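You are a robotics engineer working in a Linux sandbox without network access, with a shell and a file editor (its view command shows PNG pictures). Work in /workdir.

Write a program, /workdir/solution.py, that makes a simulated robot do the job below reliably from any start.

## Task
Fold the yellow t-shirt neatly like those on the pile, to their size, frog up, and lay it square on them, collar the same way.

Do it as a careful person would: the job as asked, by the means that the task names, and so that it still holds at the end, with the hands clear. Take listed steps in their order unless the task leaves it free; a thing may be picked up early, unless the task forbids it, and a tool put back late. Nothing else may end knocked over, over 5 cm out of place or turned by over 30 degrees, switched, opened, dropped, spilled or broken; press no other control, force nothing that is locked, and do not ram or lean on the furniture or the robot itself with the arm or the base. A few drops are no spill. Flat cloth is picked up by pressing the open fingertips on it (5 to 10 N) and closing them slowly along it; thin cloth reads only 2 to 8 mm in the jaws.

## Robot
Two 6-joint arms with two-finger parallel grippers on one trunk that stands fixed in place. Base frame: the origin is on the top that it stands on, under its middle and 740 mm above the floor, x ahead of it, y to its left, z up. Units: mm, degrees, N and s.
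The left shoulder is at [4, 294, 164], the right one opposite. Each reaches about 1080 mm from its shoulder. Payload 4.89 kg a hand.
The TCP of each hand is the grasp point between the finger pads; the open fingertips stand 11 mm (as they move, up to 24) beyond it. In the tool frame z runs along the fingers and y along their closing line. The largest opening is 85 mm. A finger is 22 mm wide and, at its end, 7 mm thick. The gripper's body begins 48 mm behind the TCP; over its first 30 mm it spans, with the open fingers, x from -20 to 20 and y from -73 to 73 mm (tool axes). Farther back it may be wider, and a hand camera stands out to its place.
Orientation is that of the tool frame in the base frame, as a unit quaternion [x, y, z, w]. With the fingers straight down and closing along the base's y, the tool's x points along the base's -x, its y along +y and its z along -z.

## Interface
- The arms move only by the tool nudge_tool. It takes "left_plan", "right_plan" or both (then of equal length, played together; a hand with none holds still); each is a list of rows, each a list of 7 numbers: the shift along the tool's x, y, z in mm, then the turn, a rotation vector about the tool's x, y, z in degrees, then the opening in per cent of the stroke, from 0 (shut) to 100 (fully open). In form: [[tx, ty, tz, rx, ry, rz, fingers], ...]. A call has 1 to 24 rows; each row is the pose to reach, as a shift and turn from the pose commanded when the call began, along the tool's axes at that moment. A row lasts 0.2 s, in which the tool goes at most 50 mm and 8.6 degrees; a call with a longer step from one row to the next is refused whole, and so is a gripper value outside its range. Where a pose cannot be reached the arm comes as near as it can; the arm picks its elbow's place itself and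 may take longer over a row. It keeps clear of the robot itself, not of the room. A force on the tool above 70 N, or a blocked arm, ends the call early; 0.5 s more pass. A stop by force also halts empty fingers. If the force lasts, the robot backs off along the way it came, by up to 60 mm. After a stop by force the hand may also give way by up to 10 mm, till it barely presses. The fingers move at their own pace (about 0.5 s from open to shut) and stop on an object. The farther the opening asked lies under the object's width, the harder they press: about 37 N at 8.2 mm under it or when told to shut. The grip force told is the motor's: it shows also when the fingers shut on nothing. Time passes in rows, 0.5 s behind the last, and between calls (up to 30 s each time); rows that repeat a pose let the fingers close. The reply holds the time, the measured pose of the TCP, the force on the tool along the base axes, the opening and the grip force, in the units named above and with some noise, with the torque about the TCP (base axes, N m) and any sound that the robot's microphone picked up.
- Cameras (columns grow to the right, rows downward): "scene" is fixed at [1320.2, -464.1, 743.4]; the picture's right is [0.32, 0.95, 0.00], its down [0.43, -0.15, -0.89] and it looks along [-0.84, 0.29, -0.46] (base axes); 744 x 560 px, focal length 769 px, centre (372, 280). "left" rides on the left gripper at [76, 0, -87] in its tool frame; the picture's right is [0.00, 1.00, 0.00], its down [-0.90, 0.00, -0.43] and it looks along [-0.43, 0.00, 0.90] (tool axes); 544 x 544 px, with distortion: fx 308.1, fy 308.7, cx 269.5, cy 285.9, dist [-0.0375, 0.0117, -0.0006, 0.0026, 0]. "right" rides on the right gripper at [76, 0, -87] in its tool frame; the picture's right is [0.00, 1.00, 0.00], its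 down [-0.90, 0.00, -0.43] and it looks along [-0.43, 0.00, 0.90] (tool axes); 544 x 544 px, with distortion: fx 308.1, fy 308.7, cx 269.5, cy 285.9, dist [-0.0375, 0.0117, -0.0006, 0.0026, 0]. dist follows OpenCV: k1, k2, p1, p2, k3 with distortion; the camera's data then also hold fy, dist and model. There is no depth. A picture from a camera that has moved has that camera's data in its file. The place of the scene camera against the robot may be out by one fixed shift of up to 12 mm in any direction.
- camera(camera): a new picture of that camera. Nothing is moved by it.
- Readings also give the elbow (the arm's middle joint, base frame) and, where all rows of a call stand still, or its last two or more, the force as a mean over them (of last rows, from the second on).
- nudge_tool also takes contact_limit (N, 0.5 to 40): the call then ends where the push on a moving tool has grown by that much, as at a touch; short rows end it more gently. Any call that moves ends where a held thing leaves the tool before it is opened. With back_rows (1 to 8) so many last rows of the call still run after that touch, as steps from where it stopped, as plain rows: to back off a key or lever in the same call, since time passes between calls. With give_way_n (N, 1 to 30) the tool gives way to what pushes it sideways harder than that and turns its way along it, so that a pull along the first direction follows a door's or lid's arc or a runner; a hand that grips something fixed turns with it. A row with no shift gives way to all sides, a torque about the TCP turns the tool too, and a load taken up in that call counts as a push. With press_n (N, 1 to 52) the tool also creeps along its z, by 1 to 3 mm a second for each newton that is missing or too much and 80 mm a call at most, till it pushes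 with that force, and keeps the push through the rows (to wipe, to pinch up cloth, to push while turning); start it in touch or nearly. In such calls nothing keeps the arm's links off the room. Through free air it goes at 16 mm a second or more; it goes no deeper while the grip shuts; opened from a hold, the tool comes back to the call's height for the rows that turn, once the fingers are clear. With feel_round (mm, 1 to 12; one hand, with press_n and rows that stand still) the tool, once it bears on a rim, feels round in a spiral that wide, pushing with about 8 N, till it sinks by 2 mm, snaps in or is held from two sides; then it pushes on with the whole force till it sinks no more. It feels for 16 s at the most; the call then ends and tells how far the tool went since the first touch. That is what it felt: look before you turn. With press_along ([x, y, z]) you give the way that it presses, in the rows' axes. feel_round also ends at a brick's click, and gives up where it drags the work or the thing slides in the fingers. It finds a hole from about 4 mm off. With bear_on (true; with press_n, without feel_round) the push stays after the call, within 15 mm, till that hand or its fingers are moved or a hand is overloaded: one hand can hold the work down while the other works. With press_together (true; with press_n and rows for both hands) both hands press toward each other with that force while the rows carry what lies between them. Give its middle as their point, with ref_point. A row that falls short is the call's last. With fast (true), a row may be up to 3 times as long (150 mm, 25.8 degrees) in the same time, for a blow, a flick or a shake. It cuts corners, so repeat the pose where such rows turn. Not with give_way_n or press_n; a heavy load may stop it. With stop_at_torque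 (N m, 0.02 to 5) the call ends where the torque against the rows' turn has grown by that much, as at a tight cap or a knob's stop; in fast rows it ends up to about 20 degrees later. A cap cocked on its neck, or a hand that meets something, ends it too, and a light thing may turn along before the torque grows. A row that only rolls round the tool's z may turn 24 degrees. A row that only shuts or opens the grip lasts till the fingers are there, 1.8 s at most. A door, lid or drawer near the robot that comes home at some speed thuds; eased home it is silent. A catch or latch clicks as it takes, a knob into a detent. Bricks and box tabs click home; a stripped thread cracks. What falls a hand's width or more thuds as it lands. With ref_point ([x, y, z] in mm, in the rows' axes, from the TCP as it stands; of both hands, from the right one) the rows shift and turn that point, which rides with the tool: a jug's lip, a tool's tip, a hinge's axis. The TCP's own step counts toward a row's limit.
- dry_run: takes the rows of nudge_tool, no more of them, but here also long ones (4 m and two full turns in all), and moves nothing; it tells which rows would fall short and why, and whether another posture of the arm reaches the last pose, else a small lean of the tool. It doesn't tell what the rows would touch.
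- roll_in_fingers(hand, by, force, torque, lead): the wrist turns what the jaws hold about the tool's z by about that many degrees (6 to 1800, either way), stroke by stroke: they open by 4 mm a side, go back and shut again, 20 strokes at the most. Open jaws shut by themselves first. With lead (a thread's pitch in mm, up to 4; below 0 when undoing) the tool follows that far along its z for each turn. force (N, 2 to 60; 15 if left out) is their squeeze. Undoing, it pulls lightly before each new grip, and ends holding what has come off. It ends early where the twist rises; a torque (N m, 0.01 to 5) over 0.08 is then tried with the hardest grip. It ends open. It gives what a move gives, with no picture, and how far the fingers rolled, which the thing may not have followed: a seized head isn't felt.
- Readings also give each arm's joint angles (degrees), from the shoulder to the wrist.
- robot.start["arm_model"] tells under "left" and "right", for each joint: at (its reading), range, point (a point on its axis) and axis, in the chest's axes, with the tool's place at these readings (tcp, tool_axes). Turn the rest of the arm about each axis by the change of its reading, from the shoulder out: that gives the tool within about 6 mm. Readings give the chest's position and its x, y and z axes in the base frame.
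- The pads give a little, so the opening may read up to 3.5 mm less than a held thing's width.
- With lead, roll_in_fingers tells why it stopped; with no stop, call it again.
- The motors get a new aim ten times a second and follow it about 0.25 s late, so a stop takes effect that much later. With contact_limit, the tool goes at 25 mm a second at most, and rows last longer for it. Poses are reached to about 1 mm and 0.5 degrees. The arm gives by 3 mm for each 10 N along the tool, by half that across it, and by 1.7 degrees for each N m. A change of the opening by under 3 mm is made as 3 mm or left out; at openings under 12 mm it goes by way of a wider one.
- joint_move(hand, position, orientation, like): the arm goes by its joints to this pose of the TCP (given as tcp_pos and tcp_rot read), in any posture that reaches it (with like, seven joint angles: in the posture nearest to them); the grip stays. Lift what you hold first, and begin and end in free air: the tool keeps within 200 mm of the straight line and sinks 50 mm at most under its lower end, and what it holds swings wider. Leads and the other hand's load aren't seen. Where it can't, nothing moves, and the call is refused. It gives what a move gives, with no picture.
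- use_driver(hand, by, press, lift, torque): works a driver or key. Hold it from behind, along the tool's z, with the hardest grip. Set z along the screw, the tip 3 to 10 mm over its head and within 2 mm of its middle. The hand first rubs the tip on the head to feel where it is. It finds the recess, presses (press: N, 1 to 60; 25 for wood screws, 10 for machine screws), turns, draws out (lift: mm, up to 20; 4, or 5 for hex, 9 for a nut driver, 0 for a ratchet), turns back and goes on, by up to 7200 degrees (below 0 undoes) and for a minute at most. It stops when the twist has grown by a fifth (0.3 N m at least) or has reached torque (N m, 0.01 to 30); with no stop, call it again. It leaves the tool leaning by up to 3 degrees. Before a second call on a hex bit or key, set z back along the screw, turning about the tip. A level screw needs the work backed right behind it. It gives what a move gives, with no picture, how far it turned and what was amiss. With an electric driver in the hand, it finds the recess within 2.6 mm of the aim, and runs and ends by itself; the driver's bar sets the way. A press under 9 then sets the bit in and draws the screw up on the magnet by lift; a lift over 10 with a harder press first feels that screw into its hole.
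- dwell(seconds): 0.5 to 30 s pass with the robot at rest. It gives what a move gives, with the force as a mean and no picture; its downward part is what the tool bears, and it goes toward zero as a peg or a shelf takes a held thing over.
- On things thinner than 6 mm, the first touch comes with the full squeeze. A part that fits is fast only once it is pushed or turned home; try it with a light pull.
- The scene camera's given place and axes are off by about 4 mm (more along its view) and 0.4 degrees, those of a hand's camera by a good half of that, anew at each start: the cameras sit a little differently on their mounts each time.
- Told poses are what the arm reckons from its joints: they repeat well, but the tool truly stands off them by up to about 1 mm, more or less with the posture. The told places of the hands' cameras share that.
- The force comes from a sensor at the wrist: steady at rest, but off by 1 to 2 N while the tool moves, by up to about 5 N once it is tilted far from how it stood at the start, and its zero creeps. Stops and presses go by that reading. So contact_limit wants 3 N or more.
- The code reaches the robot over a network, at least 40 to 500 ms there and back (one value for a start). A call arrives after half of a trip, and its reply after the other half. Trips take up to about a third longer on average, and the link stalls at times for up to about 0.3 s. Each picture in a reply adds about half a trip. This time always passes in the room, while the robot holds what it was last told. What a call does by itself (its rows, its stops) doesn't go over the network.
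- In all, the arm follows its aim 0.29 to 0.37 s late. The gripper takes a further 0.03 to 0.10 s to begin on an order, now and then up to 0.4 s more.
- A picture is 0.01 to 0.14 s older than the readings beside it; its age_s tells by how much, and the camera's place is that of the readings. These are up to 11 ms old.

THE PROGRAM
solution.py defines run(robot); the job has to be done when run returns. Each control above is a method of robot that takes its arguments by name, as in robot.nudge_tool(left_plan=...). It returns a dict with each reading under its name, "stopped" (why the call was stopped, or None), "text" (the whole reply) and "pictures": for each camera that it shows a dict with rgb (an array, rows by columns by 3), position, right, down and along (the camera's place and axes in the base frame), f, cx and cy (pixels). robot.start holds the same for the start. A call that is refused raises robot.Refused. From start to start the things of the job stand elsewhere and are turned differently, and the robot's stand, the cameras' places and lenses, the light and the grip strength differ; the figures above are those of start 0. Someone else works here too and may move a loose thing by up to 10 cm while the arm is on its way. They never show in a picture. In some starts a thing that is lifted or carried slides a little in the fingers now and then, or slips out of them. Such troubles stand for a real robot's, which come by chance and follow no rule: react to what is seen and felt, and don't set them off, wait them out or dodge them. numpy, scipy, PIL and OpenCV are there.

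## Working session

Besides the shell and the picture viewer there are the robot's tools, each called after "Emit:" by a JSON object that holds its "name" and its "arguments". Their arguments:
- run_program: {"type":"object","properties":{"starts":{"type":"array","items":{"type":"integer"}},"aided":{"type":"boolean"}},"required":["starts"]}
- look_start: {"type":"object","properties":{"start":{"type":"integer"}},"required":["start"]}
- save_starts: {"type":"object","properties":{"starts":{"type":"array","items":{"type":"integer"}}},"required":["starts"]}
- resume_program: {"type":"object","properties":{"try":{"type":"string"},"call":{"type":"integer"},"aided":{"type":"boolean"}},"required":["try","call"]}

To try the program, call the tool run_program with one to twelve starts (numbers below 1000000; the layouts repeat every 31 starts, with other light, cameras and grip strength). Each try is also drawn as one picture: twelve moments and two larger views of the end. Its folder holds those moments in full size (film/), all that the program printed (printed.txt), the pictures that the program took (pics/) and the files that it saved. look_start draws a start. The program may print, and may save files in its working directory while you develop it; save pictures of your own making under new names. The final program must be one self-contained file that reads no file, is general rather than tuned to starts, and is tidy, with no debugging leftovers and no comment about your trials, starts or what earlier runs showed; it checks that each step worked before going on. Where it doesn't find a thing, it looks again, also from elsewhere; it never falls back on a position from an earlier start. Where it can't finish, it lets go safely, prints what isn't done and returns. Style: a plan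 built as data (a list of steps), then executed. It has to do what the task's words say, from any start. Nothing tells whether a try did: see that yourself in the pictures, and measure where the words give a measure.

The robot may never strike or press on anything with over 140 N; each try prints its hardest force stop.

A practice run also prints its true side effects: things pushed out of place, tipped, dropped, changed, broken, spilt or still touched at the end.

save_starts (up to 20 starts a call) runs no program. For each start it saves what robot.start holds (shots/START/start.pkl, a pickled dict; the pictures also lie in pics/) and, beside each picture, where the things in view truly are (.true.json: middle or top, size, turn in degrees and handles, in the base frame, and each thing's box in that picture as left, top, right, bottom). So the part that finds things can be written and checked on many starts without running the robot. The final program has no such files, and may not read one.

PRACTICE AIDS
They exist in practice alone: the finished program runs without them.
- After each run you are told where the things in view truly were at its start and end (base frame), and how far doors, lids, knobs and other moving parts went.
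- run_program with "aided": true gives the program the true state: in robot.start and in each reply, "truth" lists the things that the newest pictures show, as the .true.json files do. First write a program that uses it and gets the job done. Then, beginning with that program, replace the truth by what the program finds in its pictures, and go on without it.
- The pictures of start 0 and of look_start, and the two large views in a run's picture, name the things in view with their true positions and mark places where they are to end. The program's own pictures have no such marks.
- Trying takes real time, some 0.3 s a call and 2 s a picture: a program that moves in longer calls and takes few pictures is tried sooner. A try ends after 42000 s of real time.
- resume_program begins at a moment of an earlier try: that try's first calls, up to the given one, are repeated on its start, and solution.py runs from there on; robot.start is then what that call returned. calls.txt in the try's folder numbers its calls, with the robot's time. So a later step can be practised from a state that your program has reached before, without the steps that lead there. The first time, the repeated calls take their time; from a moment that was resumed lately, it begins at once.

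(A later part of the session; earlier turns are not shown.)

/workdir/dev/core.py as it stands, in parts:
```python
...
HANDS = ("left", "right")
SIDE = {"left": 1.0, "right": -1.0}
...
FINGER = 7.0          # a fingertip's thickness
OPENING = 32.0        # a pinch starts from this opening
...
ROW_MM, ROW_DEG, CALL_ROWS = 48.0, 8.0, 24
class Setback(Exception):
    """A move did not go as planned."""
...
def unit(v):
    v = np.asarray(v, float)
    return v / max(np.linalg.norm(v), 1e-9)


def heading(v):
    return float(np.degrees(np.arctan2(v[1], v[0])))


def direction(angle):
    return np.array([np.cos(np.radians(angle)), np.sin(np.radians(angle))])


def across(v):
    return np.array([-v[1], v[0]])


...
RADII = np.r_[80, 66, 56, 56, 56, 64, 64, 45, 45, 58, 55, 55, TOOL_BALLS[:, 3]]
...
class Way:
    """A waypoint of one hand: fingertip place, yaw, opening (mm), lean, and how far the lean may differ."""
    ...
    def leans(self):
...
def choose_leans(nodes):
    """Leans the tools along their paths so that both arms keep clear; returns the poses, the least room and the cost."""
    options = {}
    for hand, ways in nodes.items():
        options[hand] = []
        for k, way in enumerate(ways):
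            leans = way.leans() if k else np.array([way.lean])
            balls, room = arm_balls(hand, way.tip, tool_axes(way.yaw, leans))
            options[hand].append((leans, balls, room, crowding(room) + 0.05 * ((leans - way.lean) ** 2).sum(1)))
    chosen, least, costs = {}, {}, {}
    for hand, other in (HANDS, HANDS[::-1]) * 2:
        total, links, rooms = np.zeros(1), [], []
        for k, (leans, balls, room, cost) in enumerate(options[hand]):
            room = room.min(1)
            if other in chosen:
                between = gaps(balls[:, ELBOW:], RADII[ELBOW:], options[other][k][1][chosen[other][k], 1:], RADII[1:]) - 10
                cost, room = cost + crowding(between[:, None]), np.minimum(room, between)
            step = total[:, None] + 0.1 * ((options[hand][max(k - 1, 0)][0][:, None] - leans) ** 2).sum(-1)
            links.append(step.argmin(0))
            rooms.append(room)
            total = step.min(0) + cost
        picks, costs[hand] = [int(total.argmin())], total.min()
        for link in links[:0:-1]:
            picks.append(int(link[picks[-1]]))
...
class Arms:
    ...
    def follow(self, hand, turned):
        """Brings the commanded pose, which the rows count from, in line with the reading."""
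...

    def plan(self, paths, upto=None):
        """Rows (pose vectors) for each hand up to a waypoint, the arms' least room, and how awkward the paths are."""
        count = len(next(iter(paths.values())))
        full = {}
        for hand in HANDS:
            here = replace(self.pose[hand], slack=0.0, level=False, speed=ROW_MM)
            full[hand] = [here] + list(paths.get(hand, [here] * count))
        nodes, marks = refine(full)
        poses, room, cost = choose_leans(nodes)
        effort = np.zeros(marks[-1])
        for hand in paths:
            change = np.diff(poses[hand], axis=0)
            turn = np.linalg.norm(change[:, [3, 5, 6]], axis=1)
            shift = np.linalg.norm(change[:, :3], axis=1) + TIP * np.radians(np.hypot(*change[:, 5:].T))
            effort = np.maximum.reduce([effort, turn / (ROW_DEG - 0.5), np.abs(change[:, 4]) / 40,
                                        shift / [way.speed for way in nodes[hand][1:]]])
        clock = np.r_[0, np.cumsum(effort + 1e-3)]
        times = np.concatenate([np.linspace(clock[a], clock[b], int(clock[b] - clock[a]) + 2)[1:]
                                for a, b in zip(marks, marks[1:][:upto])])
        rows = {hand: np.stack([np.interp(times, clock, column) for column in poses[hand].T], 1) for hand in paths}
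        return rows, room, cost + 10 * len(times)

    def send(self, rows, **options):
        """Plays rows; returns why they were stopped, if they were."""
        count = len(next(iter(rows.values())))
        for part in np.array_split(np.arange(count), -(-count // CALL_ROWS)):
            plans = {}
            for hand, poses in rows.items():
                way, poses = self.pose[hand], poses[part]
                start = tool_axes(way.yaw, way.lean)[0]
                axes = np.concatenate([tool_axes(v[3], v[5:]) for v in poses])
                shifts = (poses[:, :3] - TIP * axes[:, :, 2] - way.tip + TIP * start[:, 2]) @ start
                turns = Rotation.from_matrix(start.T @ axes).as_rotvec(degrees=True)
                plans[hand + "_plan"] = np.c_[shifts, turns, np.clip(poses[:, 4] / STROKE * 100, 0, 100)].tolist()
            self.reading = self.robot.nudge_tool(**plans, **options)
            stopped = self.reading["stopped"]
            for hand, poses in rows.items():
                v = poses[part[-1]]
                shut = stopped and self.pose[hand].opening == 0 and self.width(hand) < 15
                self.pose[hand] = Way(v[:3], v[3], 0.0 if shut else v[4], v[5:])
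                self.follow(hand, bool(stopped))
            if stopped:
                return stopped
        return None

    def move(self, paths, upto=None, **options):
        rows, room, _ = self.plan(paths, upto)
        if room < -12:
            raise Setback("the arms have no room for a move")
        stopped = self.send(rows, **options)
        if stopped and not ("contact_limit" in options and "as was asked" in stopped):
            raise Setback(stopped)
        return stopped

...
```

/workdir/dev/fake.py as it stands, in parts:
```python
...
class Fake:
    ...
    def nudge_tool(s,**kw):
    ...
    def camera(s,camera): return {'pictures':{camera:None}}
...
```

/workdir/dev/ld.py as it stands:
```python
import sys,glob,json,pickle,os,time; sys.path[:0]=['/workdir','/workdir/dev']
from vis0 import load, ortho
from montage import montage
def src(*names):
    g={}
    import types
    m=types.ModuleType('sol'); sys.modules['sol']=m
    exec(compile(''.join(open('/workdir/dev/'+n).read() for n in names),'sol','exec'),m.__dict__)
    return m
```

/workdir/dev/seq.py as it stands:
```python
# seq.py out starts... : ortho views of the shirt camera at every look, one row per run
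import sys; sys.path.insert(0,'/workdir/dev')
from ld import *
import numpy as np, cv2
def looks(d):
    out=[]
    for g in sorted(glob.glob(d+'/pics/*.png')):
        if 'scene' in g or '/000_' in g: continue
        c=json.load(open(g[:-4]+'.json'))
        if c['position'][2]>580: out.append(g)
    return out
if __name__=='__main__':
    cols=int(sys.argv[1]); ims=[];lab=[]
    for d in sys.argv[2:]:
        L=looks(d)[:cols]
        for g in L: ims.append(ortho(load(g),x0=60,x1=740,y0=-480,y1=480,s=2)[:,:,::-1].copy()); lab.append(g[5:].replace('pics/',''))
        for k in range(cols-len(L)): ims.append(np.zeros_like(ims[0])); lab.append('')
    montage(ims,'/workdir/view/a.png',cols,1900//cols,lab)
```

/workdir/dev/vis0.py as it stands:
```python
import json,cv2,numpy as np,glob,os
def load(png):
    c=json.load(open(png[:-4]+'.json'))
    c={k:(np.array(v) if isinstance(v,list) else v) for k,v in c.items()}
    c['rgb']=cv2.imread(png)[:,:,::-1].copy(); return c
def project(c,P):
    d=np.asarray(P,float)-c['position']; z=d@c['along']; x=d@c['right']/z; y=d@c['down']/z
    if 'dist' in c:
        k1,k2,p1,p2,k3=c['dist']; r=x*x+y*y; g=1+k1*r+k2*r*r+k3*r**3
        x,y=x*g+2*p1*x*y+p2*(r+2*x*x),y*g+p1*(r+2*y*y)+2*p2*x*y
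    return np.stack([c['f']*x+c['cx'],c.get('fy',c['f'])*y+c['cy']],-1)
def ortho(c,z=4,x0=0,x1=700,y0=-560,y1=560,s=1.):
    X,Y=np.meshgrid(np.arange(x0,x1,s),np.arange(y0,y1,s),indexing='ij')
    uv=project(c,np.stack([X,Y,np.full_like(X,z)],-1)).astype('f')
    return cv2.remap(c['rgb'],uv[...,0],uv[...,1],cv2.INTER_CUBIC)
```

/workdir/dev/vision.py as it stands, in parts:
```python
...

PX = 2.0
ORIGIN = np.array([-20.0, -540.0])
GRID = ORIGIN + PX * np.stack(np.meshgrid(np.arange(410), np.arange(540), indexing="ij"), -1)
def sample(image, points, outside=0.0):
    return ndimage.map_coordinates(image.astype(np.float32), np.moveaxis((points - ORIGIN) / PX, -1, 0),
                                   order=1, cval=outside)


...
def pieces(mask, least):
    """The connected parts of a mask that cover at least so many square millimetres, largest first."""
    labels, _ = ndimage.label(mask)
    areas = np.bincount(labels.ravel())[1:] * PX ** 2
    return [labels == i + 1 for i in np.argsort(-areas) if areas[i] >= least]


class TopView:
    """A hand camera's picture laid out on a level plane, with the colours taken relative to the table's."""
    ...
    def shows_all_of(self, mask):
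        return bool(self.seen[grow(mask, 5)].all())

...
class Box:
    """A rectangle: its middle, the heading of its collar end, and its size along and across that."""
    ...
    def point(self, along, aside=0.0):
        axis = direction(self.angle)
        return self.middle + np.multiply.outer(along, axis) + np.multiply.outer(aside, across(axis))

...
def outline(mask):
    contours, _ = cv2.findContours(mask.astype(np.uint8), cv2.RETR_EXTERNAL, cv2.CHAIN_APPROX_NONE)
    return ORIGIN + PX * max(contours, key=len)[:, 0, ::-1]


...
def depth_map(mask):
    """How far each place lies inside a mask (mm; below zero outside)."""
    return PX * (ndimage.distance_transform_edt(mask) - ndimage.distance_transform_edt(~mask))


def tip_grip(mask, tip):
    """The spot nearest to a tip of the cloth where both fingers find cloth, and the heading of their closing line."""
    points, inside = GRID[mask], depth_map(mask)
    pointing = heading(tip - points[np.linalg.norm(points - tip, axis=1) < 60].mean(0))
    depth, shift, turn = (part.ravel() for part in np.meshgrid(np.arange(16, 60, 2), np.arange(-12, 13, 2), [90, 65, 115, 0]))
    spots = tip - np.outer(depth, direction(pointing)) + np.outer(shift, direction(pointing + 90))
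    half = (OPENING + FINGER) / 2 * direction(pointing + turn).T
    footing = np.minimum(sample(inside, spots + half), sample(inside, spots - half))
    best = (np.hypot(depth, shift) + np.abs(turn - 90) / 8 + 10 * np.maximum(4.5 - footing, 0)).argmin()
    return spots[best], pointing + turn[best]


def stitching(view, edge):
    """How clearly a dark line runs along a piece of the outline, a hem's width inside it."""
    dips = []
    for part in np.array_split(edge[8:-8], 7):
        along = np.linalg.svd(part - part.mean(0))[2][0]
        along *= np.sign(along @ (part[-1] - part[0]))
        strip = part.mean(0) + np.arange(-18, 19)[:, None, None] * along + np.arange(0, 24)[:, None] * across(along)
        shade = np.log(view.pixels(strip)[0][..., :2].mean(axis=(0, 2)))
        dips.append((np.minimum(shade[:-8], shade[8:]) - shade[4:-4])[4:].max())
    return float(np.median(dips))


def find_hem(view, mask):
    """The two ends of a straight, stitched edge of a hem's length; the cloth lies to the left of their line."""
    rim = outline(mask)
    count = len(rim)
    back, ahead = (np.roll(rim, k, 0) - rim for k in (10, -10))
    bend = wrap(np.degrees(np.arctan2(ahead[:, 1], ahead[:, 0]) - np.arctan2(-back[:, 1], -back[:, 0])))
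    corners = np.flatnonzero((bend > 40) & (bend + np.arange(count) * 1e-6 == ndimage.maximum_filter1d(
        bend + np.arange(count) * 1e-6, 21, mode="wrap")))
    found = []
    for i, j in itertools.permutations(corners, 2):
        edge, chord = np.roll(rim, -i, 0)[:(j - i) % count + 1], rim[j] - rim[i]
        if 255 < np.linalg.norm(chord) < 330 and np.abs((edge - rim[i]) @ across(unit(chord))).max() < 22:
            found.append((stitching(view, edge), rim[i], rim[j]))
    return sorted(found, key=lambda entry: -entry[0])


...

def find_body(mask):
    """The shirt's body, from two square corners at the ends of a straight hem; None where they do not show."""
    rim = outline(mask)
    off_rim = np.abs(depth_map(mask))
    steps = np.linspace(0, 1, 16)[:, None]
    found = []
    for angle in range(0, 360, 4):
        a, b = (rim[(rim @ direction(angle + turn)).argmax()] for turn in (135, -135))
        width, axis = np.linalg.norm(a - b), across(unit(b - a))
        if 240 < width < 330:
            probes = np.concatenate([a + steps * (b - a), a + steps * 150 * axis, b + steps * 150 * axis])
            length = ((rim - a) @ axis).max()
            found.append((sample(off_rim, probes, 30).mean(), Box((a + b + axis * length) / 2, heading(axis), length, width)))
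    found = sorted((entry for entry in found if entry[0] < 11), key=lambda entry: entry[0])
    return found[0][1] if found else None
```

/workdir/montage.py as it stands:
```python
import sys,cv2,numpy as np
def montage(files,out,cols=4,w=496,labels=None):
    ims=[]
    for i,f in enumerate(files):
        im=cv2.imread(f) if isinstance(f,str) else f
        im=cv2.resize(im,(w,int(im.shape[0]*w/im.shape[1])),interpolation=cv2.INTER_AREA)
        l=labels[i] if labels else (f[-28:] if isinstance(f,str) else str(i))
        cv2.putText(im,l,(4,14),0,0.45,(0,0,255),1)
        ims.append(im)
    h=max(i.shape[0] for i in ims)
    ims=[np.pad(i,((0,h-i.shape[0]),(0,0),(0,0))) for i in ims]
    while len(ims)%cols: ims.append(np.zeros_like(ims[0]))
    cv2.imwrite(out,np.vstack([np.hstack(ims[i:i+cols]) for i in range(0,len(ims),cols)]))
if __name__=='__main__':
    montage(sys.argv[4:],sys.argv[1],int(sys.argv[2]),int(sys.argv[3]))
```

View /workdir/view/a.png

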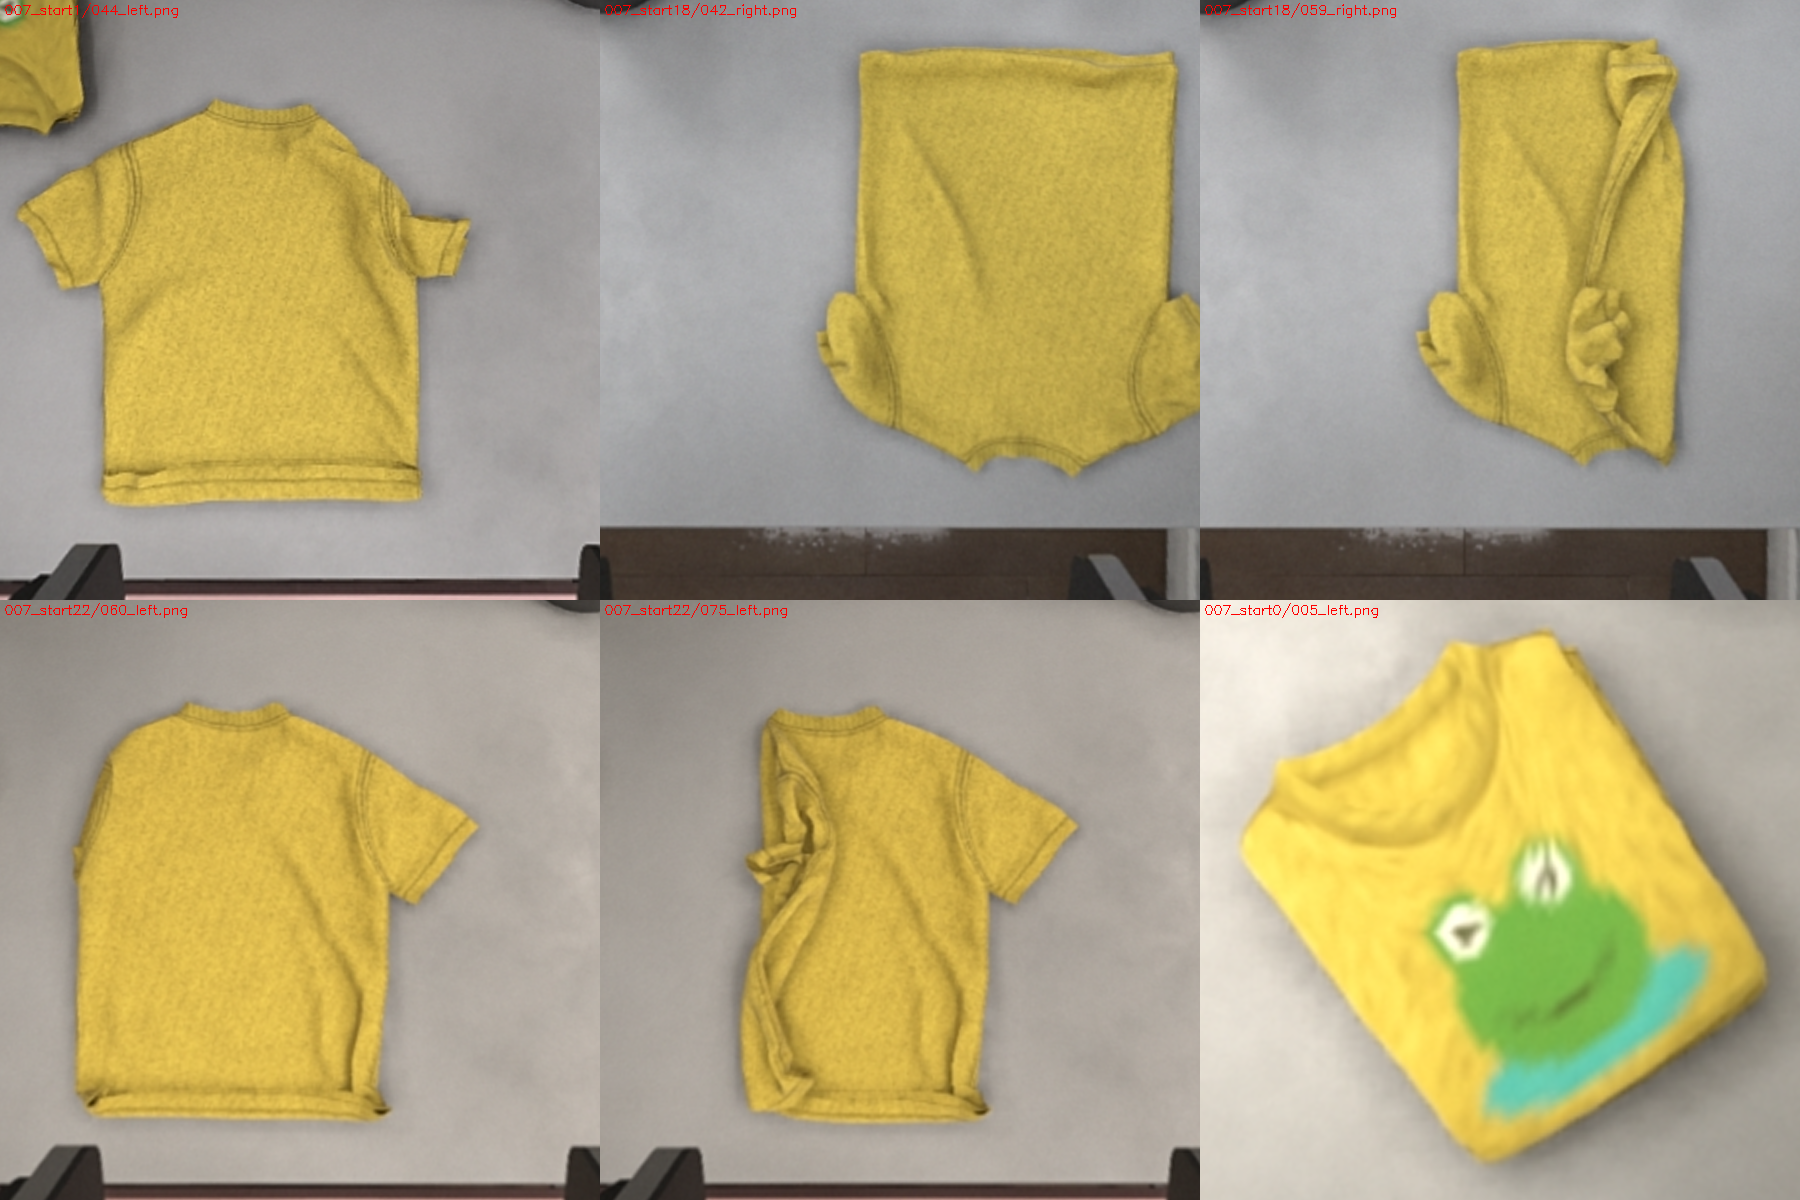

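```bash
cd /workdir && python3 - <<'E'
import re
p='dev/core.py'; s=open(p).read()
s=s.replace("leans = way.leans() if k else np.array([way.lean])","leans = way.leans()")
s=s.replace("        for k, way in enumerate(ways):\n            leans","        for way in ways:\n            leans")
s=s.replace("chosen[other][k], 1:], RADII[1:]) - 10","chosen[other][k], 1:], RADII[1:]) - 22")
s=s.replace('''    def plan(self, paths, upto=None):
        """Rows (pose vectors) for each hand up to a waypoint, the arms' least room, and how awkward the paths are."""
        count = len(next(iter(paths.values())))
        full = {}
        for hand in HANDS:
            here = replace(self.pose[hand], slack=0.0, level=False, speed=ROW_MM)
            full[hand] = [here] + list(paths.get(hand, [here] * count))
''','''    def here(self, hand):
        return replace(self.pose[hand], slack=0.0, level=False, speed=ROW_MM)

    def plan(self, paths, upto=None):
        """Rows (pose vectors) for each hand up to a waypoint, the arms' least room, and how awkward the paths are."""
        count = len(next(iter(paths.values())))
        full = {hand: [self.here(hand)] + list(paths.get(hand, [self.here(hand)] * count)) for hand in HANDS}
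''')
s=s.replace('''            self.reading = self.robot.nudge_tool(**plans, **options)
            stopped = self.reading["stopped"]
''','''            try:
                self.reading = self.robot.nudge_tool(**plans, **options)
                stopped = self.reading["stopped"]
            except self.robot.Refused as refusal:
                self.reading = self.robot.dwell(seconds=0.5)
                stopped = str(refusal)
''')
s=s.replace('''                self.follow(hand, bool(stopped))
            if stopped:
''','''                self.follow(hand, bool(stopped))
                if not stopped and not options and np.linalg.norm(self.pose[hand].tip - v[:3]) > 14:
                    stopped = "the %s hand fell short" % hand
            if stopped:
''')
s=s[:s.index("    def move(self")]+'''    def play(self, plan, **options):
        rows, room, _ = plan
        if room < -15:
            raise Setback("the arms have no room for a move")
        stopped = self.send(rows, **options)
        if stopped and not ("contact_limit" in options and "as was asked" in stopped):
            raise Setback(stopped)

    def move(self, paths, upto=None, **options):
        self.play(self.plan(paths, upto), **options)

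    def travel(self, paths):
        """Takes the empty hands to their paths and along them, one after the other where that gives more room."""
        plans = [self.plan(paths)]
        if plans[0][1] < 5:
            for first, second in (HANDS, HANDS[::-1]):
                waiting = replace(self.here(second), slack=45.0 if self.pose[second].tip[2] > 60 else 0.0)
                plans.append(self.plan({first: paths[first][:1] + paths[first], second: [waiting] + paths[second]}))
            home = {hand: [Way(np.array([430.0, 290 * SIDE[hand], 300.0]), 0.0, self.pose[hand].opening)] for hand in HANDS}
            plans.append(self.plan({hand: home[hand] + paths[hand] for hand in HANDS}))
        self.play(min(plans, key=lambda plan: plan[2]))

    def picture(self, camera):
        return self.robot.camera(camera=camera)["pictures"][camera]
'''
open(p,'w').write(s)

p='dev/vision.py'; s=open(p).read()
s=s.replace("image.astype(np.float32), np.moveaxis","image.astype(float), np.moveaxis")
s=s[:s.index("def tip_grip")]+'''def footing(inside, spots, closing):
    """How far inside the cloth both open fingers stand."""
    half = (OPENING + FINGER) / 2 * direction(closing).T
    return np.minimum(sample(inside, spots + half), sample(inside, spots - half))


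def tip_grip(mask, tip):
    """The spot nearest to a tip of the cloth where both fingers find cloth, and the heading of their closing line."""
    points = GRID[mask]
    pointing = heading(tip - points[np.linalg.norm(points - tip, axis=1) < 60].mean(0))
    depth, shift, turn = (part.ravel() for part in np.meshgrid(np.arange(16, 60, 2), np.arange(-12, 13, 2), [90, 65, 115, 0]))
    spots = tip - np.outer(depth, direction(pointing)) + np.outer(shift, direction(pointing + 90))
    lacking = np.maximum(4.5 - footing(depth_map(mask), spots, pointing + turn), 0)
    best = (np.hypot(depth, shift) + np.abs(turn - 90) / 8 + 10 * lacking).argmin()
    return spots[best], pointing + turn[best]


def edge_grip(mask, outside, inward, closing, least):
    """The first spot on the way in from outside where both fingers stand at least so far inside the cloth."""
    spots = outside + np.outer(np.arange(0, 200), inward)
    return spots[np.minimum(footing(depth_map(mask), spots, closing), least).argmax()], closing


'''+s[s.index("def stitching"):]
s=s.replace('''    return sorted(found, key=lambda entry: -entry[0])
''','''    found = sorted((entry for entry in found if entry[0] > 0.04), key=lambda entry: -entry[0])
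    return found[0][1:] if found else None
''')
s=s[:s.index("def find_body")]+'''def shirt_points(body, points):
    """Places on a shirt's body, given as in SHIRT."""
    return body.point(*((points / [SHIRT_LENGTH, SHIRT_WIDTH] - [0.5, 0]) * [body.length, body.width]).T)


def find_body(mask):
    """The shirt's body where its hem and both sides show, and how far its shoulders are off their places."""
    rim, inside = outline(mask), depth_map(mask)
    steps = np.linspace(0, 1, 12)[:, None]
    lines = [a + steps * np.subtract(b, a) for a, b in (((0, 10), (0, 120)), ((30, 151), (190, 151)), ((385, 124), (422, 62)))]
    hem, sides, shoulders = (np.r_[line, line * [1, -1]] for line in lines)

    def misfit(numbers, points):
        return sample(inside, shirt_points(Box(numbers[:2], *numbers[2:]), points), -30)

    guesses = []
    for angle in range(0, 360, 4):
        a, b = (rim[(rim @ direction(angle + turn)).argmax()] for turn in (135, -135))
        width, axis = np.linalg.norm(a - b), across(unit(b - a))
        if 230 < width < 330:
            guesses.append(np.r_[(a + b + axis * SHIRT_LENGTH) / 2, heading(axis), SHIRT_LENGTH, max(width, 280)])
    if not guesses:
        return None, np.inf
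    probes = np.r_[hem, sides, shoulders]
    guess = min(guesses, key=lambda numbers: np.minimum(np.abs(misfit(numbers, probes)), 25).mean())
    fit = optimize.least_squares(lambda numbers: np.r_[misfit(numbers, probes), (numbers[3] - SHIRT_LENGTH) / 4],
                                 guess, loss="soft_l1", f_scale=3.0, max_nfev=40).x
    if np.abs(misfit(fit, np.r_[hem, sides])).mean() > 7 or fit[4] < 260:
        return None, np.inf
    return Box(fit[:2], *fit[2:]), np.abs(misfit(fit, shoulders)).reshape(2, -1).mean(1).max()
'''
s=s.replace("PX = 2.0\n","SHIRT_LENGTH, SHIRT_WIDTH = 428.0, 302.0\n# half the outline of the spread shirt, up from the hem and out from the middle\nSHIRT = np.array([[0, 151], [110, 151], [232, 152], [225, 180], [303, 243], [380, 132], [428, 52]], float)\nPX = 2.0\n")
open(p,'w').write(s)
E
cat > /tmp/b.py <<'E'
import sys; sys.path.insert(0,'/workdir/dev')
from ld import *
from seq import looks
import numpy as np, cv2
np.set_printoptions(precision=0,suppress=True)
S=src('core.py','vision.py')
ims=[];lab=[]
for d in sys.argv[1:]:
  for g in looks(d)[1:]:
    v=S.TopView(load(g),4.); P=S.pieces(v.cloth,30000)
    P=[p for p in P if v.shows_all_of(p)]
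    if not P: continue
    m=P[0]; t=time.time(); b,off=S.find_body(m)
    if b is None: continue
    im=np.clip(v.colour[:,:,::-1]*150,0,255).astype('u1').copy()
    pts=S.shirt_points(b,np.r_[S.SHIRT,S.SHIRT[::-1]*[1,-1]])
    cv2.polylines(im,[np.round((pts-S.ORIGIN)/S.PX)[:,::-1].astype('i')],True,(0,0,255),1)
    ims.append(im[40:,60:480]); lab.append(g[14:].replace('pics/','')[:-4]+' %.0fx%.0f off %.0f t%.2f'%(b.length,b.width,off,time.time()-t))
montage(ims,'view/a.png',5,380,lab)
E
python3 /tmp/b.py runs/007_*
```

```text
(no output)
```

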